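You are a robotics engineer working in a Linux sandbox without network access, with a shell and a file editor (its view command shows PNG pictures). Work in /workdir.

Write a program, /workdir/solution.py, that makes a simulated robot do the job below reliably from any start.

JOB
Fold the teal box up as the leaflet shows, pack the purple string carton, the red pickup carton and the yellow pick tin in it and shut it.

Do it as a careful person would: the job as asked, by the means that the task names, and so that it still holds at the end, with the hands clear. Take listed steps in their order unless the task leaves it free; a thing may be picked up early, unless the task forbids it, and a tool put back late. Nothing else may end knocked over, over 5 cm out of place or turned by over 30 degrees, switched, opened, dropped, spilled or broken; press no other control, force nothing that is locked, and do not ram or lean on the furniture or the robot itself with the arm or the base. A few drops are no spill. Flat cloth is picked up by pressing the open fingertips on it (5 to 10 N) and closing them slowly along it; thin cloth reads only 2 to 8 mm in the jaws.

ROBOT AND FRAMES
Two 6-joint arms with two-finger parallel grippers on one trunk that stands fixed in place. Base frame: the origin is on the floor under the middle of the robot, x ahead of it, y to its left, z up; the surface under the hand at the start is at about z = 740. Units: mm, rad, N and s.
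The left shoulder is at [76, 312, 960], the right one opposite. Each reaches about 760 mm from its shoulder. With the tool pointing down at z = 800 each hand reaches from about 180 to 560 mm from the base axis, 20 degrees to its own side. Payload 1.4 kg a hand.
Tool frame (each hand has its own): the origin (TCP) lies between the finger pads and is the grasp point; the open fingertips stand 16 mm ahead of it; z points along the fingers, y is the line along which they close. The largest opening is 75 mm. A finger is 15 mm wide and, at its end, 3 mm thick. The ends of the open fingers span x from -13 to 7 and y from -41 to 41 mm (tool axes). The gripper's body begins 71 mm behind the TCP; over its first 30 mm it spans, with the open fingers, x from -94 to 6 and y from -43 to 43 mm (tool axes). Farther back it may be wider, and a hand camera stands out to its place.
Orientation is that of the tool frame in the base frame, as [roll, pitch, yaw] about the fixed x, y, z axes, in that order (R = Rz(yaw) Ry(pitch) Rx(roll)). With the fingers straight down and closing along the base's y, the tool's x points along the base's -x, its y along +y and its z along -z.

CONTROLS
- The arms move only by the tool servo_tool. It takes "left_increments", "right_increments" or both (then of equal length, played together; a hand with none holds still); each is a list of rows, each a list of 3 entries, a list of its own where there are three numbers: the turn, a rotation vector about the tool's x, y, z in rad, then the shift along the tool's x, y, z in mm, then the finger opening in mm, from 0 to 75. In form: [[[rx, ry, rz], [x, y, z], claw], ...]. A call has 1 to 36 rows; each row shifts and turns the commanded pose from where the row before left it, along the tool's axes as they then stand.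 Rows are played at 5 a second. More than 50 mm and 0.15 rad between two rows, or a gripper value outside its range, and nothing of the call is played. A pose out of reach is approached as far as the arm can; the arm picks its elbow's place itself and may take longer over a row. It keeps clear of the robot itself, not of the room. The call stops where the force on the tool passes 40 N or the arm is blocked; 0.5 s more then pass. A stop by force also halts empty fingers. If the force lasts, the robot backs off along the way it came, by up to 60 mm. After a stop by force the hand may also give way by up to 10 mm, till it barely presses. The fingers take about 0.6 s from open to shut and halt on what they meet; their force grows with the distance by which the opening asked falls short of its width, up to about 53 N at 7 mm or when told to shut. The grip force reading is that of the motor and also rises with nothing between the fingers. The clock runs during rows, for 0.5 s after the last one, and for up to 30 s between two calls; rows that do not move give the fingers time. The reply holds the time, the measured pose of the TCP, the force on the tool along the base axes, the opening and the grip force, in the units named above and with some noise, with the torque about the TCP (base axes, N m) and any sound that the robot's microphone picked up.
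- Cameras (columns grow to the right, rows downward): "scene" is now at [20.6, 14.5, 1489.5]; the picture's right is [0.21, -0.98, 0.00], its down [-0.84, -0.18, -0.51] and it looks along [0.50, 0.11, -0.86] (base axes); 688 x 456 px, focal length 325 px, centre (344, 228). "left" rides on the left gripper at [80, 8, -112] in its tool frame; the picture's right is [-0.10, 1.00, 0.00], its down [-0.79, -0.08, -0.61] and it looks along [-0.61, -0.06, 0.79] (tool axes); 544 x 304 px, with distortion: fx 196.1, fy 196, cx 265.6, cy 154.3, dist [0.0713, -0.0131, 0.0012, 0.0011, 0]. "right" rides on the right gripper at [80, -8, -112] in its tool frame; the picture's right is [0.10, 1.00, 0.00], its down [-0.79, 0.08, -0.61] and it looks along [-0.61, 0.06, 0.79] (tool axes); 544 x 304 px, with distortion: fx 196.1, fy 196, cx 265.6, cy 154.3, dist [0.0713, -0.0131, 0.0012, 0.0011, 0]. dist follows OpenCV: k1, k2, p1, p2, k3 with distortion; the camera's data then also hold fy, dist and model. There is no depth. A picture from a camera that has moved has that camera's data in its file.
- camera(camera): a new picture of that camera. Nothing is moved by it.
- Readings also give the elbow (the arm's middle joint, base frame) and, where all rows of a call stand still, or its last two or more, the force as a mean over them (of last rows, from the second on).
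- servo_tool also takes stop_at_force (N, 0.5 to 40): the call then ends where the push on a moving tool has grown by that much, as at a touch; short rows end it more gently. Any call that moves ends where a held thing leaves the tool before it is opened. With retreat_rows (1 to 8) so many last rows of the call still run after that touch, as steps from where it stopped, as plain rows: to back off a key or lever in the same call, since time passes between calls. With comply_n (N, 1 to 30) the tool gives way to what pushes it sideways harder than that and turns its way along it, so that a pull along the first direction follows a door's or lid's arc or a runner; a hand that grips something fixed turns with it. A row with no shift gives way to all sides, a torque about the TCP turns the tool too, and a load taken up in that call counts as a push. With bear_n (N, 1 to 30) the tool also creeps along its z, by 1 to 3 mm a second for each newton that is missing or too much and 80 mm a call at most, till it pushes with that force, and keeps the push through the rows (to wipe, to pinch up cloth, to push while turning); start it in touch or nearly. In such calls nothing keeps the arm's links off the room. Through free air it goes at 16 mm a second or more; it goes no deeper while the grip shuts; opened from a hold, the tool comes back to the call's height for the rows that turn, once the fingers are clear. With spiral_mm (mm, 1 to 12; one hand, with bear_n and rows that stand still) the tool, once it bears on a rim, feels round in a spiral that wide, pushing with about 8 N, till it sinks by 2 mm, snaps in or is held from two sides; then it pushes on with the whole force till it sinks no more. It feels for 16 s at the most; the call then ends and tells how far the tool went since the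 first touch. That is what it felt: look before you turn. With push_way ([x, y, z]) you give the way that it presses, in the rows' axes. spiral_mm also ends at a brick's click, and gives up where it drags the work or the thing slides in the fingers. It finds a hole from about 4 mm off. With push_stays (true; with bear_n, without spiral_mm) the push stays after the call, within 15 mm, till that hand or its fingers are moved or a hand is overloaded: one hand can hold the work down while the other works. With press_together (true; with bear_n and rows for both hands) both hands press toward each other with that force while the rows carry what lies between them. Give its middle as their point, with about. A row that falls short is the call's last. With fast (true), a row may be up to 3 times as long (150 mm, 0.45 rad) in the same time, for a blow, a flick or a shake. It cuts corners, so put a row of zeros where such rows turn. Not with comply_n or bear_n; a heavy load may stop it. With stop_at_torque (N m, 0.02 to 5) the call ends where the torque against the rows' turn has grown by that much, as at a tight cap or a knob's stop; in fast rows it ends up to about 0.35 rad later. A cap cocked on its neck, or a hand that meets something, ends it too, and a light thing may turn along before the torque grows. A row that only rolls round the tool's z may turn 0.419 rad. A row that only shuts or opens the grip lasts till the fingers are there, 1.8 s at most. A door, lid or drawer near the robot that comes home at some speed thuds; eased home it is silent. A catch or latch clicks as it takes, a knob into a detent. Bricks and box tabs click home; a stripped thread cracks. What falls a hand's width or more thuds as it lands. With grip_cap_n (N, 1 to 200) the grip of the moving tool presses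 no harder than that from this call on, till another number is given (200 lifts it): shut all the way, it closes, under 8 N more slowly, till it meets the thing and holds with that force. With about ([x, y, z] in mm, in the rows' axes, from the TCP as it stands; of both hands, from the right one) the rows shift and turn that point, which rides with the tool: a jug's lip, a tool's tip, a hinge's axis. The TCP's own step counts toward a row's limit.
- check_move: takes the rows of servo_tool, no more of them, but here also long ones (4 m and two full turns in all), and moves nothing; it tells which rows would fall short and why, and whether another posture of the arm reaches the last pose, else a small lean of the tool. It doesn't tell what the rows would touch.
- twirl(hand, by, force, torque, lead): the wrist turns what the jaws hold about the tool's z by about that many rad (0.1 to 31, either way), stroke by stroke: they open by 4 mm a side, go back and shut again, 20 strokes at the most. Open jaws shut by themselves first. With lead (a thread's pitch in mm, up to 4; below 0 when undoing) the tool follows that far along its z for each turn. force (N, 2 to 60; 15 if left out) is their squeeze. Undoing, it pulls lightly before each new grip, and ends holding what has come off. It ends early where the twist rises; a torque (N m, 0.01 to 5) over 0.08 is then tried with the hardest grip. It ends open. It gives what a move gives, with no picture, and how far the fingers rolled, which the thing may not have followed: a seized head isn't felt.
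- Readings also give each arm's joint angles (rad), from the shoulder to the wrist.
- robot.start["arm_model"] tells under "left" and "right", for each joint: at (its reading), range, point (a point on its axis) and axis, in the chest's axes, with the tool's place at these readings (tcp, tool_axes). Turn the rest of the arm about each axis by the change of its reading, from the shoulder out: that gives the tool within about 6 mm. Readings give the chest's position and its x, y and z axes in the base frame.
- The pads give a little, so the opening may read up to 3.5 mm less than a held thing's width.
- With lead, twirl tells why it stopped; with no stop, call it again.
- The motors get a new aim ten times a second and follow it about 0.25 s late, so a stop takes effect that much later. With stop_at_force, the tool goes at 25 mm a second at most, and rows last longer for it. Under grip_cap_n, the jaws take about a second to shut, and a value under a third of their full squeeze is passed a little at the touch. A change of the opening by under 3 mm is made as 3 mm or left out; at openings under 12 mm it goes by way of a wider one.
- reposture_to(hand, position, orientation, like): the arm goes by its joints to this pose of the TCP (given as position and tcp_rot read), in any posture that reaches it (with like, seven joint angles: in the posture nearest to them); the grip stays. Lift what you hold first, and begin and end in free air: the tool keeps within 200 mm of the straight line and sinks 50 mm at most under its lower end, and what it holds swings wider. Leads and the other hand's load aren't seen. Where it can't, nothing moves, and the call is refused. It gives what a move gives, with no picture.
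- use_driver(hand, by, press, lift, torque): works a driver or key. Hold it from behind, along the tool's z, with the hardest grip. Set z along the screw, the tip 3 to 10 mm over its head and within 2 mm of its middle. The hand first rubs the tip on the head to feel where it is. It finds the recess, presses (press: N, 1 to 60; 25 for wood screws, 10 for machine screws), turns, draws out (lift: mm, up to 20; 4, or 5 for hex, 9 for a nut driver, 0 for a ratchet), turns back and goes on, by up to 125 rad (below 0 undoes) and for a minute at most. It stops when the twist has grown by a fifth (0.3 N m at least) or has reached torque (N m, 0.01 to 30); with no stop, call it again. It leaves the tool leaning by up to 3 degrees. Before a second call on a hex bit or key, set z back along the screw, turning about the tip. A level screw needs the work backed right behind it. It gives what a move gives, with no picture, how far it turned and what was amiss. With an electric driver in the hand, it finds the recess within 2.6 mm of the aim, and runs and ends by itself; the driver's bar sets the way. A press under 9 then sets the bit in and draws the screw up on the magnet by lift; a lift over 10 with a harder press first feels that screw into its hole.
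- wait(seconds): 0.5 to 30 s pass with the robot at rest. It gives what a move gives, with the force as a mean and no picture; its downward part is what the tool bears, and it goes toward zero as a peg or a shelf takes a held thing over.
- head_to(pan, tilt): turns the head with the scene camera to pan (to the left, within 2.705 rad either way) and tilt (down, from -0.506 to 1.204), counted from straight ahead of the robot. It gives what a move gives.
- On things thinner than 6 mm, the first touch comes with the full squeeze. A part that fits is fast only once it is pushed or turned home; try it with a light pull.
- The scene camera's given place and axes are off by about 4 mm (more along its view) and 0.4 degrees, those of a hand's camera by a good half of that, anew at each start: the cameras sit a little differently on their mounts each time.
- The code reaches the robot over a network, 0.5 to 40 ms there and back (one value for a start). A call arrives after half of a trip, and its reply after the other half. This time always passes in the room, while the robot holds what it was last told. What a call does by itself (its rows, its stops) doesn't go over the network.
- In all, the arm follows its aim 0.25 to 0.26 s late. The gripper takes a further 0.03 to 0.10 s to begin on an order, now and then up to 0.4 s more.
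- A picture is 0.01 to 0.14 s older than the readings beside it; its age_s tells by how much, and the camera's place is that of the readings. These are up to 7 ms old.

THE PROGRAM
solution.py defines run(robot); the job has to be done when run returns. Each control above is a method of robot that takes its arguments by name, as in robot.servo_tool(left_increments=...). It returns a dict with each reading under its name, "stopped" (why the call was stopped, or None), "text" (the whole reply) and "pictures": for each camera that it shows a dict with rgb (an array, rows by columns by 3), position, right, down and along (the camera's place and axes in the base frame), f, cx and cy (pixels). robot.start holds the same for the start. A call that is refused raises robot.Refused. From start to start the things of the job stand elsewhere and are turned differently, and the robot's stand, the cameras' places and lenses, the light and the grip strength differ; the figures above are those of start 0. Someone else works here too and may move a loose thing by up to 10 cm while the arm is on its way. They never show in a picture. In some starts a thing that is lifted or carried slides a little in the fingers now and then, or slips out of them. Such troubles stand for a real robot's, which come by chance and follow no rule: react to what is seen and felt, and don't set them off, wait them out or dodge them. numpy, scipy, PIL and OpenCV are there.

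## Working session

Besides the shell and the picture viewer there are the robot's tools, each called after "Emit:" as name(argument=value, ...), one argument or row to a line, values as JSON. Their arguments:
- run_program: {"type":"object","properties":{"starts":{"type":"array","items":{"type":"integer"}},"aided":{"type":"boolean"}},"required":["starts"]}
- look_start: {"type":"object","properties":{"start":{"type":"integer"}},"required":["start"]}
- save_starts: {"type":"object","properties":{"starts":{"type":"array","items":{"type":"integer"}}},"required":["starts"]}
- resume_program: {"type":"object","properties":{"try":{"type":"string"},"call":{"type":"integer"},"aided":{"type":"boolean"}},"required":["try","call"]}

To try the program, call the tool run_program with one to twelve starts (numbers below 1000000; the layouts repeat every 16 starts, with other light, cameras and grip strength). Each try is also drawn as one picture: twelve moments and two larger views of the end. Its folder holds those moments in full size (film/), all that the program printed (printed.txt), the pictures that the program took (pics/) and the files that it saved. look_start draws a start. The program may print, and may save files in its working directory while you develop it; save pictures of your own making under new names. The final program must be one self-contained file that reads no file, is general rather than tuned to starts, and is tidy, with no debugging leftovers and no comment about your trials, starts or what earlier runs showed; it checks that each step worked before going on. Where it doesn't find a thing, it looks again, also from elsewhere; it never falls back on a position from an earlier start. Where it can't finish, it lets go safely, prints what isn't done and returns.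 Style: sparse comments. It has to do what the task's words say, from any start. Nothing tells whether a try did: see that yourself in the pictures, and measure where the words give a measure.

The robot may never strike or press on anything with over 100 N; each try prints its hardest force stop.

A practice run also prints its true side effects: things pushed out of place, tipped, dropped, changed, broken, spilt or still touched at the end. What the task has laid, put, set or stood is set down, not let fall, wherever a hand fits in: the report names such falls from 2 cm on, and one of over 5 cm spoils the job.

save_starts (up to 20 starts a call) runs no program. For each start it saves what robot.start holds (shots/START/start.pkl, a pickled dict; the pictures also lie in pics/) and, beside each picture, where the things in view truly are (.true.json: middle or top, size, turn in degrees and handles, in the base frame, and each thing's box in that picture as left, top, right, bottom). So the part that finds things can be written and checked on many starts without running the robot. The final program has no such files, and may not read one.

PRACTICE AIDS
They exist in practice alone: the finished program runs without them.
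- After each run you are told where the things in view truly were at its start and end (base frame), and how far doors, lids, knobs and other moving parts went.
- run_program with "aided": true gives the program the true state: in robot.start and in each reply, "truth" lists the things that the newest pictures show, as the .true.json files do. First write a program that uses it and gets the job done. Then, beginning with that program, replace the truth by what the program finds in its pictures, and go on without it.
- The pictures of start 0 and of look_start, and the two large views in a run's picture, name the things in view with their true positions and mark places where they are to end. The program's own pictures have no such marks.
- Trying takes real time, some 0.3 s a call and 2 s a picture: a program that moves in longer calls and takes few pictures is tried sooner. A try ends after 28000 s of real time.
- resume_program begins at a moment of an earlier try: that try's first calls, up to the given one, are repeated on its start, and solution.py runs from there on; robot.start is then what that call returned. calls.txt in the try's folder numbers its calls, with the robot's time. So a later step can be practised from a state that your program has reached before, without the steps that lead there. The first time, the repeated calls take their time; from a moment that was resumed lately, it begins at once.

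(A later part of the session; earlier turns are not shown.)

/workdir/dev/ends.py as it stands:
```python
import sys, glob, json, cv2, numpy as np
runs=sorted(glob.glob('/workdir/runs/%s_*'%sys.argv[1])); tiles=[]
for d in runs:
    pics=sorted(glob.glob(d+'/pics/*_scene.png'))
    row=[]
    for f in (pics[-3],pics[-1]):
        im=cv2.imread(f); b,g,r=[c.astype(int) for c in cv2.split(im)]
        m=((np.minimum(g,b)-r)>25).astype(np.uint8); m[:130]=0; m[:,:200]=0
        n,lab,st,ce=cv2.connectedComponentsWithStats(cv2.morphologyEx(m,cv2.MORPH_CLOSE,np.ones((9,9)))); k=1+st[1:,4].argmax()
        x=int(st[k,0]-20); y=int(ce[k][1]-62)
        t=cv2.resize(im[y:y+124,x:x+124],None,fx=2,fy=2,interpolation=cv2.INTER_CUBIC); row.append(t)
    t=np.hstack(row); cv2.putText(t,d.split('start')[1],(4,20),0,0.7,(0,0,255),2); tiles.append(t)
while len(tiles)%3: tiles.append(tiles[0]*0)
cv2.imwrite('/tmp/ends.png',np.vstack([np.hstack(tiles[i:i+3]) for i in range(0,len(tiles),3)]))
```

Emit:
run_program(
  starts=[131,127,128,129,130,133,134,135,136,137,147,148],
)

```text
start 131: the program ran to its end; ended at 928 s after 353 calls; force stops 0; side effects: none; picture: runs/100_start131/film.png
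truly, at the start (base frame, mm): teal box middle [361.0, -186.0, 741.0], turned 174.0 degrees; purple string carton middle [429.0, 146.0, 750.0], turned 104.0 degrees; teal box inside top [361.0, -188.0, 743.0], turned 174.0 degrees; red pickup carton middle [255.0, 42.0, 753.0], turned 66.0 degrees; yellow pick tin middle [274.0, 173.0, 749.0], turned 62.0 degrees; teal box inner wall middle [380.0, -9.0, 741.0], turned to -0.0 degrees (shut 90.0, open 0.0); teal box wall top middle [377.0, -39.0, 741.0], turned to -0.0 degrees (shut 90.0, open 0.0); teal box right side middle [234.0, -173.0, 741.0], turned to 0.0 degrees (shut 90.0, open 0.0); teal box front wall middle [373.0, -68.0, 741.0], turned to -0.0 degrees (shut 90.0, open 0.0); teal box right front ear middle [246.0, -56.0, 741.0], turned to -0.0 degrees (shut 90.0, open 0.0); teal box right back ear middle [222.0, -290.0, 741.0], turned to 0.0 degrees (shut 90.0, open 0.0); teal box back wall middle [349.0, -304.0, 741.0], turned to -0.0 degrees (shut 90.0, open 0.0); teal box left side middle [489.0, -199.0, 741.0], turned to 0.0 degrees (shut 90.0, open 0.0); teal box left front ear middle [501.0, -82.0, 741.0], turned to -0.0 degrees (shut 90.0, open 0.0); caddy middle [400.0, 340.0, 756.0], turned -90.0 degrees; teal box left back ear middle [476.0, -316.0, 741.0], turned to 0.0 degrees (shut 90.0, open 0.0)
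truly, at the end (base frame, mm): teal box middle [428.0, -131.0, 741.0], turned 176.0 degrees; purple string carton middle [415.0, -183.0, 753.0], turned 175.0 degrees; teal box inside top [428.0, -133.0, 743.0], turned 176.0 degrees; red pickup carton middle [463.0, -110.0, 756.0], turned 175.0 degrees; yellow pick tin middle [373.0, -106.0, 752.0], turned 175.0 degrees; caddy middle [400.0, 340.0, 756.0], turned -90.0 degrees; teal box right back ear middle [349.0, -214.0, 768.0], turned to 89.6 degrees (shut 90.0, open 0.0); teal box back wall middle [421.0, -223.0, 768.0], turned to 90.0 degrees (shut 90.0, open 0.0); teal box left back ear middle [493.0, -225.0, 768.0], turned to 89.6 degrees (shut 90.0, open 0.0)
truly, parts that move: teal box inner wall turns from 90 (shut) to 0 (open) degrees: -0 at the start, -0.4 to 109.5 on the way, 92.6 at the end; teal box wall top turns from 90 (shut) to 0 (open) degrees: -0 at the start, -0 to 97.8 on the way, 86.6 at the end; teal box right side turns from 90 (shut) to 0 (open) degrees: 0 at the start, -5.3 to 146.6 on the way, 89.4 at the end; teal box front wall turns from 90 (shut) to 0 (open) degrees: -0 at the start, -0.6 to 90.6 on the way, 89.5 at the end; teal box right front ear turns from 90 (shut) to 0 (open) degrees: -0 at the start, -25 to 149.2 on the way, 89.6 at the end; teal box right back ear turns from 90 (shut) to 0 (open) degrees: 0 at the start, -25.3 to 148.8 on the way, 89.6 at the end; teal box back wall turns from 90 (shut) to 0 (open) degrees: -0 at the start, -2.1 to 90.5 on the way, 90 at the end; teal box left side turns from 90 (shut) to 0 (open) degrees: 0 at the start, 0 to 149.9 on the way, 90 at the end
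The box is folded, packed and shut.

start 127: the program ran to its end; ended at 994 s after 385 calls; force stops 0; side effects: none; picture: runs/100_start127/film.png
truly, at the start (base frame, mm): teal box middle [472.0, -116.0, 741.0], turned 174.0 degrees; purple string carton middle [491.0, 149.0, 750.0], turned 21.0 degrees; teal box inside top [472.0, -118.0, 743.0], turned 174.0 degrees; red pickup carton middle [362.0, 146.0, 753.0], turned -67.0 degrees; yellow pick tin middle [636.0, 211.0, 749.0], turned -49.0 degrees; teal box right side middle [344.0, -104.0, 741.0], turned to 0.0 degrees (shut 90.0, open 0.0); teal box right back ear middle [333.0, -221.0, 741.0], turned to 0.0 degrees (shut 90.0, open 0.0); teal box right front ear middle [356.0, 13.0, 741.0], turned to -0.0 degrees (shut 90.0, open 0.0); teal box back wall middle [460.0, -234.0, 741.0], turned to -0.0 degrees (shut 90.0, open 0.0); teal box front wall middle [483.0, 2.0, 741.0], turned to -0.0 degrees (shut 90.0, open 0.0); teal box right lid wing middle [332.0, -338.0, 741.0], turned to 0.0 degrees (shut 90.0, open 0.0); teal box wall top middle [486.0, 31.0, 741.0], turned to -0.0 degrees (shut 90.0, open 0.0); teal box inner wall middle [489.0, 61.0, 741.0], turned to -0.0 degrees (shut 90.0, open 0.0); teal box lid middle [449.0, -346.0, 741.0], turned to 0.0 degrees (shut 90.0, open 0.0); teal box left side middle [599.0, -129.0, 741.0], turned to 0.0 degrees (shut 90.0, open 0.0); caddy middle [500.0, 390.0, 756.0], turned -90.0 degrees
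truly, at the end (base frame, mm): teal box middle [415.0, -126.0, 741.0], turned 176.0 degrees; purple string carton middle [410.0, -180.0, 753.0], turned -4.0 degrees; red pickup carton middle [452.0, -105.0, 756.0], turned -5.0 degrees; yellow pick tin middle [364.0, -103.0, 752.0], turned -4.0 degrees; teal box right back ear middle [336.0, -209.0, 768.0], turned to 89.5 degrees (shut 90.0, open 0.0); caddy middle [500.0, 390.0, 756.0], turned -90.0 degrees; teal box back wall middle [408.0, -219.0, 768.0], turned to 87.7 degrees (shut 90.0, open 0.0); teal box left back ear middle [481.0, -220.0, 768.0], turned to 89.5 degrees (shut 90.0, open 0.0)
truly, parts that move: teal box right side turns from 90 (shut) to 0 (open) degrees: 0 at the start, -4 to 148 on the way, 89.6 at the end; teal box right back ear turns from 90 (shut) to 0 (open) degrees: 0 at the start, -27.8 to 149.2 on the way, 89.5 at the end; teal box right front ear turns from 90 (shut) to 0 (open) degrees: -0 at the start, -27.8 to 148.9 on the way, 89.6 at the end; teal box back wall turns from 90 (shut) to 0 (open) degrees: -0 at the start, -2 to 90.5 on the way, 87.7 at the end; teal box front wall turns from 90 (shut) to 0 (open) degrees: -0 at the start, -1.6 to 90.6 on the way, 89.5 at the end; teal box right lid wing turns from 90 (shut) to 0 (open) degrees: 0 at the start, 0 to 153.5 on the way, 91.1 at the end; teal box wall top turns from 90 (shut) to 0 (open) degrees: -0 at the start, -0 to 98.1 on the way, 85.2 at the end; teal box inner wall turns from 90 (shut) to 0 (open) degrees: -0 at the start, -0 to 109.9 on the way, 94.1 at the end
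Setback while trying to pack the yellow pick tin: the yellow pick tin is not to be seen.
The box is folded, packed and shut.

start 128: the program ran to its end; ended at 909 s after 346 calls; force stops 0; side effects: none; picture: runs/100_start128/film.png
truly, at the start (base frame, mm): teal box middle [501.0, -110.0, 741.0], turned 166.0 degrees; purple string carton middle [521.0, 194.0, 750.0], turned 102.0 degrees; teal box inside top [500.0, -112.0, 743.0], turned 166.0 degrees; red pickup carton middle [395.0, 248.0, 753.0], turned 86.0 degrees; yellow pick tin middle [615.0, 166.0, 749.0], turned 29.0 degrees; teal box right side middle [376.0, -79.0, 741.0], turned to 0.0 degrees (shut 90.0, open 0.0); teal box right back ear middle [348.0, -193.0, 741.0], turned to 0.0 degrees (shut 90.0, open 0.0); teal box right front ear middle [405.0, 35.0, 741.0], turned to -0.0 degrees (shut 90.0, open 0.0); teal box back wall middle [472.0, -225.0, 741.0], turned to -0.0 degrees (shut 90.0, open 0.0); teal box front wall middle [529.0, 5.0, 741.0], turned to -0.0 degrees (shut 90.0, open 0.0); teal box right lid wing middle [329.0, -309.0, 741.0], turned to 0.0 degrees (shut 90.0, open 0.0); teal box wall top middle [536.0, 34.0, 741.0], turned to -0.0 degrees (shut 90.0, open 0.0); teal box inner wall middle [543.0, 62.0, 741.0], turned to -0.0 degrees (shut 90.0, open 0.0); teal box lid middle [445.0, -334.0, 741.0], turned to 0.0 degrees (shut 90.0, open 0.0); teal box left side middle [625.0, -141.0, 741.0], turned to 0.0 degrees (shut 90.0, open 0.0); teal box left back ear middle [596.0, -255.0, 741.0], turned to 0.0 degrees (shut 90.0, open 0.0)
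truly, at the end (base frame, mm): yellow pick tin middle [379.0, -93.0, 752.0], turned -3.0 degrees; caddy middle [500.0, 440.0, 756.0], turned -90.0 degrees; teal box back wall middle [417.0, -214.0, 768.0], turned to 87.6 degrees (shut 90.0, open 0.0)
truly, parts that move: teal box right side turns from 90 (shut) to 0 (open) degrees: 0 at the start, -3.7 to 148.3 on the way, 89.8 at the end; teal box right back ear turns from 90 (shut) to 0 (open) degrees: 0 at the start, -34.5 to 149 on the way, 89.5 at the end; teal box right front ear turns from 90 (shut) to 0 (open) degrees: -0 at the start, -34.5 to 148.9 on the way, 89.6 at the end; teal box back wall turns from 90 (shut) to 0 (open) degrees: -0 at the start, -2 to 90.5 on the way, 87.6 at the end; teal box front wall turns from 90 (shut) to 0 (open) degrees: -0 at the start, -1.2 to 90.6 on the way, 89.5 at the end; teal box right lid wing turns from 90 (shut) to 0 (open) degrees: 0 at the start, 0 to 151.4 on the way, 89.8 at the end; teal box wall top turns from 90 (shut) to 0 (open) degrees: -0 at the start, -0 to 98.1 on the way, 87.1 at the end; teal box inner wall turns from 90 (shut) to 0 (open) degrees: -0 at the start, -0 to 111.4 on the way, 92.1 at the end
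The box is folded, packed and shut.

start 129: the program ran to its end; ended at 848 s after 317 calls; force stops 0; side effects: none; picture: runs/100_start129/film.png
truly, at the start (base frame, mm): teal box middle [424.0, -125.0, 741.0], turned -177.0 degrees; purple string carton middle [483.0, 184.0, 750.0], turned -95.0 degrees; teal box inside top [424.0, -127.0, 743.0], turned -177.0 degrees; red pickup carton middle [396.0, 186.0, 753.0], turned -102.0 degrees; yellow pick tin middle [656.0, 148.0, 749.0], turned -2.0 degrees; teal box inner wall middle [415.0, 52.0, 741.0], turned to -0.0 degrees (shut 90.0, open 0.0); teal box right front ear middle [290.0, -14.0, 741.0], turned to -0.0 degrees (shut 90.0, open 0.0); teal box right side middle [296.0, -132.0, 741.0], turned to -0.0 degrees (shut 90.0, open 0.0); teal box wall top middle [416.0, 23.0, 741.0], turned to -0.0 degrees (shut 90.0, open 0.0); teal box front wall middle [418.0, -7.0, 741.0], turned to -0.0 degrees (shut 90.0, open 0.0); teal box right back ear middle [302.0, -249.0, 741.0], turned to 0.0 degrees (shut 90.0, open 0.0); teal box back wall middle [430.0, -243.0, 741.0], turned to -0.0 degrees (shut 90.0, open 0.0); teal box right lid wing middle [318.0, -366.0, 741.0], turned to 0.0 degrees (shut 90.0, open 0.0); teal box left front ear middle [546.0, -1.0, 741.0], turned to -0.0 degrees (shut 90.0, open 0.0); teal box left side middle [552.0, -118.0, 741.0], turned to 0.0 degrees (shut 90.0, open 0.0); teal box lid middle [436.0, -356.0, 741.0], turned to 0.0 degrees (shut 90.0, open 0.0)
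truly, at the end (base frame, mm): yellow pick tin middle [379.0, -105.0, 752.0], turned -4.0 degrees; caddy middle [500.0, 440.0, 756.0], turned -90.0 degrees; teal box back wall middle [413.0, -221.0, 768.0], turned to 90.3 degrees (shut 90.0, open 0.0)
truly, parts that move: teal box inner wall turns from 90 (shut) to 0 (open) degrees: -0 at the start, -0 to 110.5 on the way, 95.9 at the end; teal box right front ear turns from 90 (shut) to 0 (open) degrees: -0 at the start, -33.1 to 149.3 on the way, 89.6 at the end; teal box right side turns from 90 (shut) to 0 (open) degrees: -0 at the start, -4.1 to 148 on the way, 89.4 at the end; teal box wall top turns from 90 (shut) to 0 (open) degrees: -0 at the start, -0 to 97.6 on the way, 83.2 at the end; teal box front wall turns from 90 (shut) to 0 (open) degrees: -0 at the start, -0.7 to 90.5 on the way, 89.6 at the end; teal box right back ear turns from 90 (shut) to 0 (open) degrees: 0 at the start, -33 to 149.4 on the way, 89.8 at the end; teal box back wall turns from 90 (shut) to 0 (open) degrees: -0 at the start, -2.3 to 90.5 on the way, 90.3 at the end; teal box right lid wing turns from 90 (shut) to 0 (open) degrees: 0 at the start, 0 to 152 on the way, 90.2 at the end
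The box is folded, packed and shut.

start 130: the program ran to its end; ended at 935 s after 347 calls; force stops 0; side effects: none; picture: runs/100_start130/film.png
truly, at the start (base frame, mm): teal box middle [418.0, -189.0, 741.0], turned 163.0 degrees; purple string carton middle [600.0, 76.0, 750.0], turned 0.0 degrees; teal box inside top [418.0, -191.0, 743.0], turned 163.0 degrees; red pickup carton middle [455.0, 86.0, 753.0], turned 3.0 degrees; yellow pick tin middle [401.0, 172.0, 749.0], turned -155.0 degrees; teal box right side middle [296.0, -151.0, 741.0], turned to 0.0 degrees (shut 90.0, open 0.0); teal box right back ear middle [261.0, -263.0, 741.0], turned to 0.0 degrees (shut 90.0, open 0.0); teal box back wall middle [383.0, -302.0, 741.0], turned to -0.0 degrees (shut 90.0, open 0.0); teal box right front ear middle [331.0, -39.0, 741.0], turned to -0.0 degrees (shut 90.0, open 0.0); teal box front wall middle [453.0, -76.0, 741.0], turned to -0.0 degrees (shut 90.0, open 0.0); teal box wall top middle [462.0, -48.0, 741.0], turned to -0.0 degrees (shut 90.0, open 0.0); teal box left side middle [541.0, -227.0, 741.0], turned to 0.0 degrees (shut 90.0, open 0.0); teal box right lid wing middle [236.0, -378.0, 741.0], turned to 0.0 degrees (shut 90.0, open 0.0); teal box lid middle [349.0, -410.0, 741.0], turned to 0.0 degrees (shut 90.0, open 0.0); teal box left back ear middle [506.0, -340.0, 741.0], turned to 0.0 degrees (shut 90.0, open 0.0); teal box inner wall middle [471.0, -20.0, 741.0], turned to -0.0 degrees (shut 90.0, open 0.0)
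truly, at the end (base frame, mm): yellow pick tin middle [384.0, -85.0, 752.0], turned 176.0 degrees; caddy middle [450.0, 340.0, 756.0], turned -90.0 degrees; teal box back wall middle [420.0, -205.0, 768.0], turned to 89.0 degrees (shut 90.0, open 0.0)
truly, parts that move: teal box right side turns from 90 (shut) to 0 (open) degrees: 0 at the start, -4.3 to 147.3 on the way, 89.5 at the end; teal box right back ear turns from 90 (shut) to 0 (open) degrees: 0 at the start, -27.2 to 149.3 on the way, 89.5 at the end; teal box back wall turns from 90 (shut) to 0 (open) degrees: -0 at the start, -2.3 to 90.5 on the way, 89 at the end; teal box right front ear turns from 90 (shut) to 0 (open) degrees: -0 at the start, -26.9 to 148.9 on the way, 89.6 at the end; teal box front wall turns from 90 (shut) to 0 (open) degrees: -0 at the start, -1.2 to 90.6 on the way, 89.5 at the end; teal box wall top turns from 90 (shut) to 0 (open) degrees: -0 at the start, -0 to 97.9 on the way, 85.1 at the end; teal box left side turns from 90 (shut) to 0 (open) degrees: 0 at the start, -0.1 to 150.4 on the way, 90 at the end; teal box right lid wing turns from 90 (shut) to 0 (open) degrees: 0 at the start, 0 to 153.3 on the way, 91 at the end
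Setback while trying to lay the blank out: a pose was out of reach.
The box is folded, packed and shut.

start 133: the program ran to its end; ended at 958 s after 360 calls; force stops 0; side effects: none; picture: runs/100_start133/film.png
truly, at the start (base frame, mm): teal box middle [392.0, -227.0, 741.0], turned -180.0 degrees; purple string carton middle [423.0, 123.0, 750.0], turned -4.0 degrees; teal box inside top [392.0, -229.0, 743.0], turned -180.0 degrees; red pickup carton middle [362.0, 28.0, 753.0], turned 9.0 degrees; yellow pick tin middle [598.0, 86.0, 749.0], turned -66.0 degrees; teal box right front ear middle [264.0, -110.0, 741.0], turned to -0.0 degrees (shut 90.0, open 0.0); teal box right side middle [264.0, -227.0, 741.0], turned to 0.0 degrees (shut 90.0, open 0.0); teal box front wall middle [392.0, -109.0, 741.0], turned to -0.0 degrees (shut 90.0, open 0.0); teal box wall top middle [392.0, -79.0, 741.0], turned to -0.0 degrees (shut 90.0, open 0.0); teal box inner wall middle [392.0, -49.0, 741.0], turned to -0.0 degrees (shut 90.0, open 0.0); teal box right back ear middle [264.0, -345.0, 741.0], turned to 0.0 degrees (shut 90.0, open 0.0); caddy middle [450.0, 290.0, 756.0], turned -90.0 degrees; teal box left front ear middle [520.0, -109.0, 741.0], turned to -0.0 degrees (shut 90.0, open 0.0); teal box back wall middle [392.0, -345.0, 741.0], turned to -0.0 degrees (shut 90.0, open 0.0); teal box left side middle [520.0, -227.0, 741.0], turned to 0.0 degrees (shut 90.0, open 0.0); teal box left back ear middle [520.0, -344.0, 741.0], turned to 0.0 degrees (shut 90.0, open 0.0)
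truly, at the end (base frame, mm): purple string carton middle [423.0, -154.0, 753.0], turned -3.0 degrees; teal box inside top [423.0, -106.0, 743.0], turned 177.0 degrees; yellow pick tin middle [372.0, -76.0, 752.0], turned -4.0 degrees; caddy middle [450.0, 290.0, 756.0], turned -90.0 degrees; teal box right back ear middle [346.0, -188.0, 768.0], turned to 89.5 degrees (shut 90.0, open 0.0); teal box back wall middle [418.0, -197.0, 768.0], turned to 87.6 degrees (shut 90.0, open 0.0)
truly, parts that move: teal box right front ear turns from 90 (shut) to 0 (open) degrees: -0 at the start, -27.8 to 149.3 on the way, 89.6 at the end; teal box right side turns from 90 (shut) to 0 (open) degrees: 0 at the start, -3.9 to 147.6 on the way, 89.7 at the end; teal box front wall turns from 90 (shut) to 0 (open) degrees: -0 at the start, -2.9 to 90.7 on the way, 89.5 at the end; teal box wall top turns from 90 (shut) to 0 (open) degrees: -0 at the start, -0 to 97.8 on the way, 89 at the end; teal box inner wall turns from 90 (shut) to 0 (open) degrees: -0 at the start, -0 to 109.2 on the way, 90.2 at the end; teal box right back ear turns from 90 (shut) to 0 (open) degrees: 0 at the start, -27.8 to 149.2 on the way, 89.5 at the end; teal box left front ear turns from 90 (shut) to 0 (open) degrees: -0 at the start, -36.3 to 147.7 on the way, 89.6 at the end; teal box back wall turns from 90 (shut) to 0 (open) degrees: -0 at the start, -2.4 to 90.5 on the way, 87.6 at the end
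Setback while trying to pack the purple string carton: the purple string carton is not where it was.
The box is folded, packed and shut.

start 134: the program ran to its end; ended at 973 s after 366 calls; force stops 0; side effects: none; picture: runs/100_start134/film.png
truly, at the start (base frame, mm): teal box middle [343.0, -217.0, 741.0], turned -172.0 degrees; purple string carton middle [590.0, 100.0, 750.0], turned -137.0 degrees; teal box inside top [343.0, -219.0, 743.0], turned -172.0 degrees; red pickup carton middle [430.0, 142.0, 753.0], turned 91.0 degrees; yellow pick tin middle [475.0, 29.0, 749.0], turned 32.0 degrees; teal box front wall middle [327.0, -100.0, 741.0], turned to -0.0 degrees (shut 90.0, open 0.0); teal box wall top middle [323.0, -70.0, 741.0], turned to -0.0 degrees (shut 90.0, open 0.0); teal box right side middle [216.0, -234.0, 741.0], turned to 0.0 degrees (shut 90.0, open 0.0); teal box right front ear middle [200.0, -118.0, 741.0], turned to -0.0 degrees (shut 90.0, open 0.0); caddy middle [400.0, 340.0, 756.0], turned -90.0 degrees; teal box inner wall middle [319.0, -41.0, 741.0], turned to -0.0 degrees (shut 90.0, open 0.0); teal box left side middle [470.0, -200.0, 741.0], turned to 0.0 degrees (shut 90.0, open 0.0); teal box left front ear middle [454.0, -84.0, 741.0], turned to -0.0 degrees (shut 90.0, open 0.0); teal box back wall middle [358.0, -335.0, 741.0], turned to -0.0 degrees (shut 90.0, open 0.0); teal box right back ear middle [231.0, -351.0, 741.0], turned to 0.0 degrees (shut 90.0, open 0.0); teal box left back ear middle [485.0, -317.0, 741.0], turned to 0.0 degrees (shut 90.0, open 0.0)
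truly, at the end (base frame, mm): teal box middle [427.0, -119.0, 741.0], turned 176.0 degrees; red pickup carton middle [466.0, -95.0, 756.0], turned 175.0 degrees; yellow pick tin middle [387.0, -92.0, 752.0], turned -4.0 degrees; caddy middle [400.0, 340.0, 756.0], turned -90.0 degrees; teal box back wall middle [421.0, -210.0, 768.0], turned to 90.3 degrees (shut 90.0, open 0.0)
truly, parts that move: teal box front wall turns from 90 (shut) to 0 (open) degrees: -0 at the start, -2.5 to 90.6 on the way, 89.5 at the end; teal box wall top turns from 90 (shut) to 0 (open) degrees: -0 at the start, -0 to 97.9 on the way, 81.7 at the end; teal box right side turns from 90 (shut) to 0 (open) degrees: 0 at the start, -5.3 to 147.7 on the way, 89.4 at the end; teal box right front ear turns from 90 (shut) to 0 (open) degrees: -0 at the start, -27.8 to 148.3 on the way, 89.6 at the end; teal box inner wall turns from 90 (shut) to 0 (open) degrees: -0 at the start, -0 to 112 on the way, 97.4 at the end; teal box left side turns from 90 (shut) to 0 (open) degrees: 0 at the start, 0 to 150.3 on the way, 89.4 at the end; teal box left front ear turns from 90 (shut) to 0 (open) degrees: -0 at the start, -37.2 to 149.9 on the way, 89.6 at the end; teal box back wall turns from 90 (shut) to 0 (open) degrees: -0 at the start, -1.8 to 90.5 on the way, 90.3 at the end
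Setback while trying to fold the near wing in: stopped in row 33 (right hand): the arm was blocked (arm near the robot's body); the commanded pose is now the measured one.
Setback while trying to fold the near wing in: stopped in row 33 (right hand): the arm was blocked (arm near the robot's body); the commanded pose is now the measured one.
The box is folded, packed and shut.

start 135: the program ran to its end; ended at 876 s after 333 calls; force stops 0; side effects: none; picture: runs/100_start135/film.png
truly, at the start (base frame, mm): teal box middle [412.0, -72.0, 741.0], turned 179.0 degrees; purple string carton middle [459.0, 192.0, 750.0], turned 60.0 degrees; teal box inside top [412.0, -74.0, 743.0], turned 179.0 degrees; red pickup carton middle [355.0, 230.0, 753.0], turned 75.0 degrees; yellow pick tin middle [587.0, 154.0, 749.0], turned -84.0 degrees; teal box right side middle [283.0, -71.0, 741.0], turned to 0.0 degrees (shut 90.0, open 0.0); teal box right back ear middle [283.0, -188.0, 741.0], turned to 0.0 degrees (shut 90.0, open 0.0); teal box back wall middle [411.0, -190.0, 741.0], turned to -0.0 degrees (shut 90.0, open 0.0); teal box right front ear middle [285.0, 47.0, 741.0], turned to -0.0 degrees (shut 90.0, open 0.0); teal box front wall middle [413.0, 46.0, 741.0], turned to -0.0 degrees (shut 90.0, open 0.0); teal box wall top middle [413.0, 76.0, 741.0], turned to -0.0 degrees (shut 90.0, open 0.0); teal box inner wall middle [413.0, 106.0, 741.0], turned to -0.0 degrees (shut 90.0, open 0.0); teal box left side middle [540.0, -73.0, 741.0], turned to 0.0 degrees (shut 90.0, open 0.0); teal box right lid wing middle [292.0, -306.0, 741.0], turned to 0.0 degrees (shut 90.0, open 0.0); teal box lid middle [410.0, -303.0,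 741.0], turned to 0.0 degrees (shut 90.0, open 0.0); teal box left back ear middle [539.0, -190.0, 741.0], turned to 0.0 degrees (shut 90.0, open 0.0)
truly, at the end (base frame, mm): yellow pick tin middle [366.0, -94.0, 752.0], turned -4.0 degrees; caddy middle [450.0, 440.0, 756.0], turned -90.0 degrees; teal box right back ear middle [340.0, -201.0, 768.0], turned to 89.6 degrees (shut 90.0, open 0.0); teal box back wall middle [412.0, -210.0, 768.0], turned to 89.1 degrees (shut 90.0, open 0.0)
truly, parts that move: teal box right side turns from 90 (shut) to 0 (open) degrees: 0 at the start, -4.8 to 147.4 on the way, 89.5 at the end; teal box right back ear turns from 90 (shut) to 0 (open) degrees: 0 at the start, -27.6 to 149.3 on the way, 89.6 at the end; teal box back wall turns from 90 (shut) to 0 (open) degrees: -0 at the start, -2.4 to 90.5 on the way, 89.1 at the end; teal box right front ear turns from 90 (shut) to 0 (open) degrees: -0 at the start, -27.2 to 148.8 on the way, 89.6 at the end; teal box front wall turns from 90 (shut) to 0 (open) degrees: -0 at the start, -1.6 to 90.6 on the way, 89.5 at the end; teal box wall top turns from 90 (shut) to 0 (open) degrees: -0 at the start, -0 to 98.3 on the way, 87.2 at the end; teal box inner wall turns from 90 (shut) to 0 (open) degrees: -0 at the start, -0 to 108.8 on the way, 92.1 at the end; teal box left side turns from 90 (shut) to 0 (open) degrees: 0 at the start, -0.1 to 150 on the way, 90.1 at the end
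The box is folded, packed and shut.

start 136: the program ran to its end; ended at 1090 s after 426 calls; force stops 1, the hardest at 40 N; side effects: none; picture: runs/100_start136/film.png
truly, at the start (base frame, mm): teal box middle [491.0, -193.0, 741.0], turned -165.0 degrees; purple string carton middle [517.0, 121.0, 750.0], turned -96.0 degrees; teal box inside top [492.0, -195.0, 743.0], turned -165.0 degrees; red pickup carton middle [403.0, 125.0, 753.0], turned -91.0 degrees; yellow pick tin middle [664.0, 6.0, 749.0], turned 178.0 degrees; teal box right front ear middle [337.0, -114.0, 741.0], turned to -0.0 degrees (shut 90.0, open 0.0); teal box right side middle [368.0, -227.0, 741.0], turned to 0.0 degrees (shut 90.0, open 0.0); teal box front wall middle [460.0, -79.0, 741.0], turned to -0.0 degrees (shut 90.0, open 0.0); teal box wall top middle [452.0, -50.0, 741.0], turned to -0.0 degrees (shut 90.0, open 0.0); teal box right back ear middle [399.0, -341.0, 741.0], turned to 0.0 degrees (shut 90.0, open 0.0); teal box inner wall middle [444.0, -22.0, 741.0], turned to -0.0 degrees (shut 90.0, open 0.0); teal box back wall middle [523.0, -307.0, 741.0], turned to -0.0 degrees (shut 90.0, open 0.0); teal box left front ear middle [583.0, -46.0, 741.0], turned to -0.0 degrees (shut 90.0, open 0.0); caddy middle [550.0, 340.0, 756.0], turned -90.0 degrees; teal box right lid wing middle [440.0, -451.0, 741.0], turned to 0.0 degrees (shut 90.0, open 0.0); teal box left side middle [615.0, -159.0, 741.0], turned to 0.0 degrees (shut 90.0, open 0.0)
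truly, at the end (base frame, mm): teal box middle [424.0, -124.0, 741.0], turned 177.0 degrees; purple string carton middle [414.0, -176.0, 753.0], turned -4.0 degrees; teal box inside top [424.0, -126.0, 743.0], turned 177.0 degrees; red pickup carton middle [459.0, -101.0, 756.0], turned -4.0 degrees; yellow pick tin middle [372.0, -98.0, 752.0], turned 177.0 degrees; teal box right back ear middle [347.0, -208.0, 768.0], turned to 89.5 degrees (shut 90.0, open 0.0); teal box back wall middle [419.0, -217.0, 768.0], turned to 87.5 degrees (shut 90.0, open 0.0); caddy middle [550.0, 340.0, 756.0], turned -90.0 degrees
truly, parts that move: teal box right front ear turns from 90 (shut) to 0 (open) degrees: -0 at the start, -27.3 to 149.4 on the way, 89.6 at the end; teal box right side turns from 90 (shut) to 0 (open) degrees: 0 at the start, -4 to 147.4 on the way, 89.9 at the end; teal box front wall turns from 90 (shut) to 0 (open) degrees: -0 at the start, -1 to 90.6 on the way, 89.5 at the end; teal box wall top turns from 90 (shut) to 0 (open) degrees: -0 at the start, -0 to 98 on the way, 90.3 at the end; teal box right back ear turns from 90 (shut) to 0 (open) degrees: 0 at the start, -27.7 to 149.7 on the way, 89.5 at the end; teal box inner wall turns from 90 (shut) to 0 (open) degrees: -0 at the start, -0 to 109.5 on the way, 89 at the end; teal box back wall turns from 90 (shut) to 0 (open) degrees: -0 at the start, -1.7 to 90.5 on the way, 87.5 at the end; teal box left front ear turns from 90 (shut) to 0 (open) degrees: -0 at the start, -33.3 to 149.2 on the way, 89.6 at the end
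Setback while trying to pack the purple string carton: the purple string carton is not where it was.
Setback while trying to pack the yellow pick tin: stopped in row 8 (left hand): the force on the tool passed its limit at 40 N (the readings are from after the stop); the commanded pose is now the measured one.
Setback while trying to pack the yellow pick tin: stopped in row 5 (left hand): the held thing left the tool; the commanded pose is now the measured one.
Setback while trying to pack the yellow pick tin: the yellow pick tin does not lie well inside.
The box is folded, packed and shut.

start 137: the program ran to its end; ended at 901 s after 342 calls; force stops 0; side effects: none; picture: runs/100_start137/film.png
truly, at the start (base frame, mm): teal box middle [497.0, -84.0, 741.0], turned 176.0 degrees; purple string carton middle [506.0, 246.0, 750.0], turned -82.0 degrees; teal box inside top [497.0, -86.0, 743.0], turned 176.0 degrees; red pickup carton middle [345.0, 164.0, 753.0], turned -68.0 degrees; yellow pick tin middle [597.0, 203.0, 749.0], turned 107.0 degrees; teal box right side middle [369.0, -76.0, 741.0], turned to 0.0 degrees (shut 90.0, open 0.0); teal box right front ear middle [377.0, 41.0, 741.0], turned to -0.0 degrees (shut 90.0, open 0.0); teal box right back ear middle [362.0, -194.0, 741.0], turned to 0.0 degrees (shut 90.0, open 0.0); teal box front wall middle [505.0, 34.0, 741.0], turned to -0.0 degrees (shut 90.0, open 0.0); teal box back wall middle [490.0, -203.0, 741.0], turned to -0.0 degrees (shut 90.0, open 0.0); teal box right lid wing middle [365.0, -311.0, 741.0], turned to 0.0 degrees (shut 90.0, open 0.0); teal box wall top middle [507.0, 63.0, 741.0], turned to -0.0 degrees (shut 90.0, open 0.0); teal box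 inner wall middle [508.0, 93.0, 741.0], turned to -0.0 degrees (shut 90.0, open 0.0); teal box lid middle [483.0, -315.0, 741.0], turned to 0.0 degrees (shut 90.0, open 0.0); caddy middle [500.0, 440.0, 756.0], turned -90.0 degrees; teal box left side middle [625.0, -92.0, 741.0], turned to 0.0 degrees (shut 90.0, open 0.0)
truly, at the end (base frame, mm): yellow pick tin middle [385.0, -77.0, 752.0], turned 177.0 degrees; caddy middle [500.0, 440.0, 756.0], turned -90.0 degrees; teal box right back ear middle [352.0, -186.0, 768.0], turned to 89.5 degrees (shut 90.0, open 0.0); teal box back wall middle [424.0, -195.0, 768.0], turned to 87.6 degrees (shut 90.0, open 0.0)
truly, parts that move: teal box right side turns from 90 (shut) to 0 (open) degrees: 0 at the start, -4 to 146.9 on the way, 89.5 at the end; teal box right front ear turns from 90 (shut) to 0 (open) degrees: -0 at the start, -25.8 to 148.8 on the way, 89.6 at the end; teal box right back ear turns from 90 (shut) to 0 (open) degrees: 0 at the start, -26.1 to 149.5 on the way, 89.5 at the end; teal box front wall turns from 90 (shut) to 0 (open) degrees: -0 at the start, -1.9 to 90.6 on the way, 89.5 at the end; teal box back wall turns from 90 (shut) to 0 (open) degrees: -0 at the start, -1.8 to 90.5 on the way, 87.6 at the end; teal box right lid wing turns from 90 (shut) to 0 (open) degrees: 0 at the start, 0 to 152.2 on the way, 90.3 at the end; teal box wall top turns from 90 (shut) to 0 (open) degrees: -0 at the start, -0 to 96.9 on the way, 84.9 at the end; teal box inner wall turns from 90 (shut) to 0 (open) degrees: -0 at the start, -0 to 109.3 on the way, 94.3 at the end
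The box is folded, packed and shut.

start 147: the program ran to its end; ended at 956 s after 358 calls; force stops 0; side effects: none; picture: runs/100_start147/film.png
truly, at the start (base frame, mm): teal box middle [361.0, -186.0, 741.0], turned 174.0 degrees; purple string carton middle [429.0, 146.0, 750.0], turned 104.0 degrees; teal box inside top [361.0, -188.0, 743.0], turned 174.0 degrees; red pickup carton middle [255.0, 42.0, 753.0], turned 66.0 degrees; yellow pick tin middle [274.0, 173.0, 749.0], turned 62.0 degrees; teal box right side middle [234.0, -173.0, 741.0], turned to 0.0 degrees (shut 90.0, open 0.0); teal box right back ear middle [222.0, -290.0, 741.0], turned to 0.0 degrees (shut 90.0, open 0.0); teal box right front ear middle [246.0, -56.0, 741.0], turned to -0.0 degrees (shut 90.0, open 0.0); teal box back wall middle [349.0, -304.0, 741.0], turned to -0.0 degrees (shut 90.0, open 0.0); teal box inner wall middle [380.0, -9.0, 741.0], turned to -0.0 degrees (shut 90.0, open 0.0); teal box front wall middle [373.0, -68.0, 741.0], turned to -0.0 degrees (shut 90.0, open 0.0); teal box wall top middle [377.0, -39.0, 741.0], turned to -0.0 degrees (shut 90.0, open 0.0); teal box left side middle [489.0, -199.0, 741.0], turned to 0.0 degrees (shut 90.0, open 0.0); teal box right lid wing middle [219.0, -407.0, 741.0], turned to 0.0 degrees (shut 90.0, open 0.0); teal box lid middle [337.0, -416.0, 741.0], turned to 0.0 degrees (shut 90.0, open 0.0); teal box left back ear middle [476.0, -316.0, 741.0], turned to 0.0 degrees (shut 90.0, open 0.0)
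truly, at the end (base frame, mm): teal box middle [426.0, -133.0, 741.0], turned 174.0 degrees; purple string carton middle [418.0, -184.0, 753.0], turned 175.0 degrees; teal box inside top [426.0, -135.0, 743.0], turned 174.0 degrees; red pickup carton middle [465.0, -112.0, 756.0], turned 175.0 degrees; yellow pick tin middle [375.0, -107.0, 752.0], turned 178.0 degrees; caddy middle [400.0, 340.0, 756.0], turned -90.0 degrees; teal box right back ear middle [346.0, -214.0, 768.0], turned to 89.5 degrees (shut 90.0, open 0.0); teal box back wall middle [417.0, -226.0, 768.0], turned to 87.6 degrees (shut 90.0, open 0.0); teal box left back ear middle [489.0, -228.0, 768.0], turned to 89.5 degrees (shut 90.0, open 0.0)
truly, parts that move: teal box right side turns from 90 (shut) to 0 (open) degrees: 0 at the start, -4.9 to 147.4 on the way, 90 at the end; teal box right back ear turns from 90 (shut) to 0 (open) degrees: 0 at the start, -27.6 to 149 on the way, 89.5 at the end; teal box right front ear turns from 90 (shut) to 0 (open) degrees: -0 at the start, -27.3 to 149.5 on the way, 89.6 at the end; teal box back wall turns from 90 (shut) to 0 (open) degrees: -0 at the start, -1.9 to 90.5 on the way, 87.6 at the end; teal box inner wall turns from 90 (shut) to 0 (open) degrees: -0 at the start, -0 to 111 on the way, 90.7 at the end; teal box front wall turns from 90 (shut) to 0 (open) degrees: -0 at the start, -0.8 to 90.6 on the way, 89.5 at the end; teal box wall top turns from 90 (shut) to 0 (open) degrees: -0 at the start, -0 to 98 on the way, 88.5 at the end; teal box left side turns from 90 (shut) to 0 (open) degrees: 0 at the start, 0 to 149.8 on the way, 90.2 at the end
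The box is folded, packed and shut.

start 148: the program ran to its end; ended at 947 s after 362 calls; force stops 0; side effects: none; picture: runs/100_start148/film.png
truly, at the start (base frame, mm): teal box middle [490.0, -215.0, 741.0], turned 159.0 degrees; purple string carton middle [501.0, 70.0, 750.0], turned 39.0 degrees; teal box inside top [490.0, -217.0, 743.0], turned 159.0 degrees; red pickup carton middle [354.0, 7.0, 753.0], turned -75.0 degrees; yellow pick tin middle [645.0, 39.0, 749.0], turned 64.0 degrees; teal box right side middle [371.0, -169.0, 741.0], turned to 0.0 degrees (shut 90.0, open 0.0); teal box right back ear middle [328.0, -278.0, 741.0], turned to 0.0 degrees (shut 90.0, open 0.0); teal box right front ear middle [413.0, -59.0, 741.0], turned to -0.0 degrees (shut 90.0, open 0.0); caddy middle [500.0, 290.0, 756.0], turned -90.0 degrees; teal box back wall middle [447.0, -325.0, 741.0], turned to -0.0 degrees (shut 90.0, open 0.0); teal box right lid wing middle [295.0, -391.0, 741.0], turned to 0.0 degrees (shut 90.0, open 0.0); teal box front wall middle [533.0, -105.0, 741.0], turned to -0.0 degrees (shut 90.0, open 0.0); teal box wall top middle [544.0, -77.0, 741.0], turned to -0.0 degrees (shut 90.0, open 0.0); teal box inner wall middle [555.0, -50.0, 741.0], turned to -0.0 degrees (shut 90.0, open 0.0); teal box lid middle [406.0, -431.0, 741.0], turned to 0.0 degrees (shut 90.0, open 0.0); teal box left side middle [610.0, -262.0, 741.0], turned to 0.0 degrees (shut 90.0, open 0.0)
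truly, at the end (base frame, mm): yellow pick tin middle [373.0, -99.0, 752.0], turned 85.0 degrees; caddy middle [500.0, 290.0, 756.0], turned -90.0 degrees
truly, parts that move: teal box right side turns from 90 (shut) to 0 (open) degrees: 0 at the start, -3.9 to 148.2 on the way, 90 at the end; teal box right back ear turns from 90 (shut) to 0 (open) degrees: 0 at the start, -28.7 to 149.5 on the way, 90 at the end; teal box right front ear turns from 90 (shut) to 0 (open) degrees: -0 at the start, -28.2 to 148.9 on the way, 89.6 at the end; teal box back wall turns from 90 (shut) to 0 (open) degrees: -0 at the start, -1.5 to 90.5 on the way, 90.5 at the end; teal box right lid wing turns from 90 (shut) to 0 (open) degrees: 0 at the start, 0 to 152.8 on the way, 90.7 at the end; teal box front wall turns from 90 (shut) to 0 (open) degrees: -0 at the start, -0.4 to 90.5 on the way, 89.5 at the end; teal box wall top turns from 90 (shut) to 0 (open) degrees: -0 at the start, -0 to 98.1 on the way, 90.7 at the end; teal box inner wall turns from 90 (shut) to 0 (open) degrees: -0 at the start, -0 to 108.6 on the way, 88.5 at the end
The box is folded, packed and shut.
```

```bash
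cd /workdir; cp solution.py /tmp/solution_100.py; rm -rf /tmp/src_100; cp -r src /tmp/src_100; python3 dev/ends.py 100
```

```text
(no output)
```

View /tmp/ends.png

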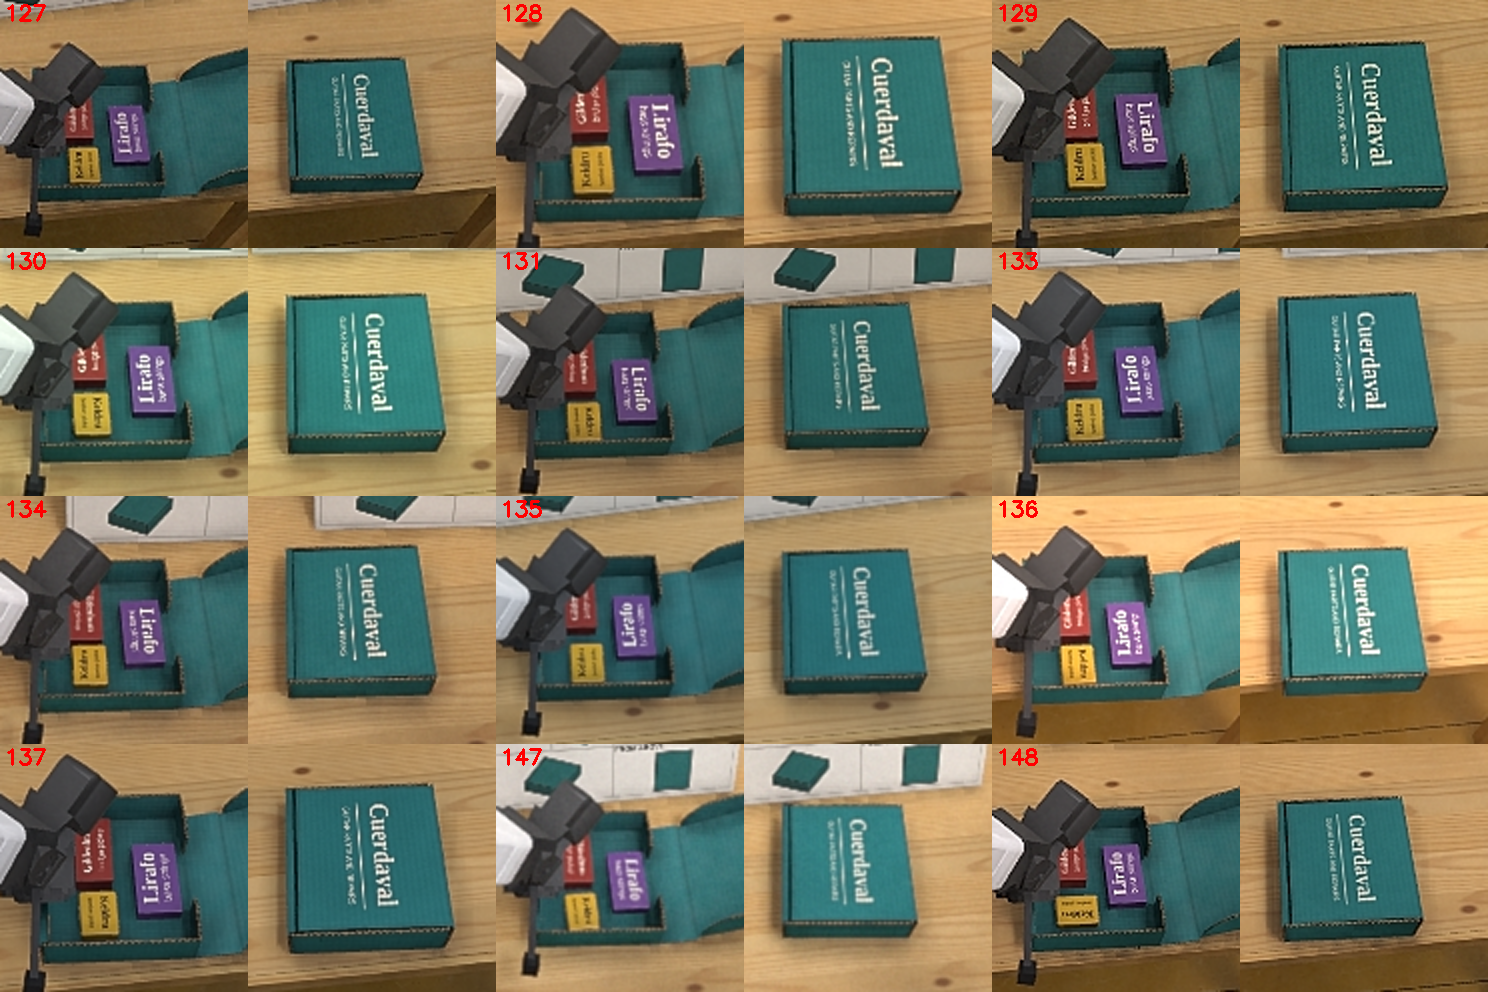

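```bash
cd /workdir; grep -n head_to runs/100_start127/calls.txt; ls runs/100_start127/pics/*.png | tail -26 | xargs -n1 basename | tr '\n' ' '; echo; grep -n head_to runs/100_start136/calls.txt; ls runs/100_start136/pics/*.png | tail -42 | xargs -n1 basename | tr '\n' ' '; echo; ls runs/100_start134/pics/*.png | sed -n 60,110p | xargs -n1 basename | tr '\n' ' '
```

```text
3:3 7.6 s head_to
320:320 837.1 s head_to
322:322 838.3 s head_to
331:331 862.5 s head_to
333:333 863.6 s head_to
314_scene.png 318_scene.png 320_left.png 329_scene.png 330_scene.png 332_left.png 341_scene.png 342_scene.png 344_left.png 353_scene.png 355_scene.png 358_right.png 361_left.png 363_scene.png 364_scene.png 366_scene.png 369_right.png 372_left.png 383_scene.png 384_scene.png 385_scene.png 387_left.png 396_scene.png 401_scene.png 409_scene.png 420_scene.png 
3:3 8.2 s head_to
329:329 860.6 s head_to
331:331 861.7 s head_to
351:351 912.2 s head_to
353:353 913.3 s head_to
362:362 936.2 s head_to
364:364 937.2 s head_to
372:372 959.6 s head_to
374:374 960.6 s head_to
312_scene.png 314_left.png 323_scene.png 324_scene.png 326_left.png 335_scene.png 336_scene.png 338_left.png 344_scene.png 345_scene.png 346_scene.png 347_scene.png 349_left.png 358_scene.png 359_scene.png 361_scene.png 364_right.png 367_left.png 369_scene.png 370_scene.png 372_left.png 381_scene.png 383_scene.png 386_right.png 389_left.png 391_scene.png 392_scene.png 394_scene.png 397_right.png 400_left.png 402_scene.png 404_scene.png 407_right.png 410_left.png 420_scene.png 421_scene.png 422_scene.png 424_left.png 433_scene.png 438_scene.png 446_scene.png 457_scene.png 
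257_scene.png 259_scene.png 268_scene.png 270_scene.png 272_scene.png 279_scene.png 280_right.png 283_scene.png 285_scene.png 290_scene.png 296_scene.png 304_scene.png 305_right.png 308_scene.png 315_scene.png 316_right.png 319_scene.png 321_scene.png 325_scene.png 327_scene.png 330_right.png 333_left.png 341_scene.png 343_left.png 352_scene.png 353_scene.png 355_left.png 364_scene.png 365_scene.png 367_left.png 376_scene.png 381_scene.png 389_scene.png 400_scene.png 
```

```bash
cd /workdir; python3 - <<'E'
import cv2,numpy as np
def row(d,names):
    T=[]
    for n in names:
        a=cv2.imread(f'/workdir/runs/100_start{d}/pics/{n}.png')
        a=cv2.resize(a[130:334,230:594],(490,274),interpolation=cv2.INTER_CUBIC) if 'scene' in n else cv2.resize(a,(490,274))
        cv2.putText(a,f'{d} {n}',(4,18),0,0.6,(0,0,255),2); T.append(a)
    return np.hstack(T)
cv2.imwrite('/tmp/m.png',np.vstack([row(127,['355_scene','358_right','361_left']),row(127,['366_scene','369_right','372_left']),row(136,['359_scene','367_left','369_scene']),row(136,['372_left','381_scene','386_right']),row(136,['391_scene','402_scene','420_scene'])]))
E
sed -n 315,385p runs/100_start136/calls.txt | tr '\n' ';'
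```

```text
315 833.5 s camera;316 834.2 s camera;317 841.5 s servo_tool;318 841.5 s camera;319 842.7 s servo_tool;320 844.8 s servo_tool;321 847.7 s servo_tool;322 850.0 s servo_tool;323 851.7 s servo_tool;324 852.9 s servo_tool;325 854.2 s servo_tool;326 858.3 s servo_tool;327 858.3 s camera;328 858.9 s camera;329 860.6 s head_to;330 860.6 s camera;331 861.7 s head_to;332 867.1 s servo_tool;333 867.1 s camera;334 871.3 s servo_tool;335 876.7 s servo_tool;336 876.7 s camera;337 881.5 s servo_tool;338 883.0 s camera;339 883.7 s camera;340 890.9 s servo_tool;341 890.9 s camera;342 892.0 s servo_tool;343 894.1 s servo_tool;344 897.3 s servo_tool;345 900.5 s servo_tool;346 902.4 s servo_tool;347 903.9 s servo_tool;348 905.3 s servo_tool;349 910.6 s servo_tool;350 910.6 s camera;351 912.2 s head_to;352 912.2 s camera;353 913.3 s head_to;354 918.1 s servo_tool;355 918.1 s camera;356 922.2 s servo_tool;357 927.8 s servo_tool;358 927.8 s camera;359 932.8 s servo_tool;360 934.0 s camera;361 934.5 s camera;362 936.2 s head_to;363 936.2 s camera;364 937.2 s head_to;365 942.0 s servo_tool;366 942.0 s camera;367 946.1 s servo_tool;368 951.7 s servo_tool;369 951.7 s camera;370 956.7 s servo_tool;371 958.0 s camera;372 959.6 s head_to;373 959.6 s camera;374 960.6 s head_to;375 965.4 s servo_tool;376 965.4 s camera;377 969.6 s servo_tool;378 975.2 s servo_tool;379 975.2 s camera;380 980.2 s servo_tool;381 987.2 s servo_tool;382 989.5 s servo_tool;383 992.5 s servo_tool;384 995.6 s servo_tool;385 997.7 s servo_tool;
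```

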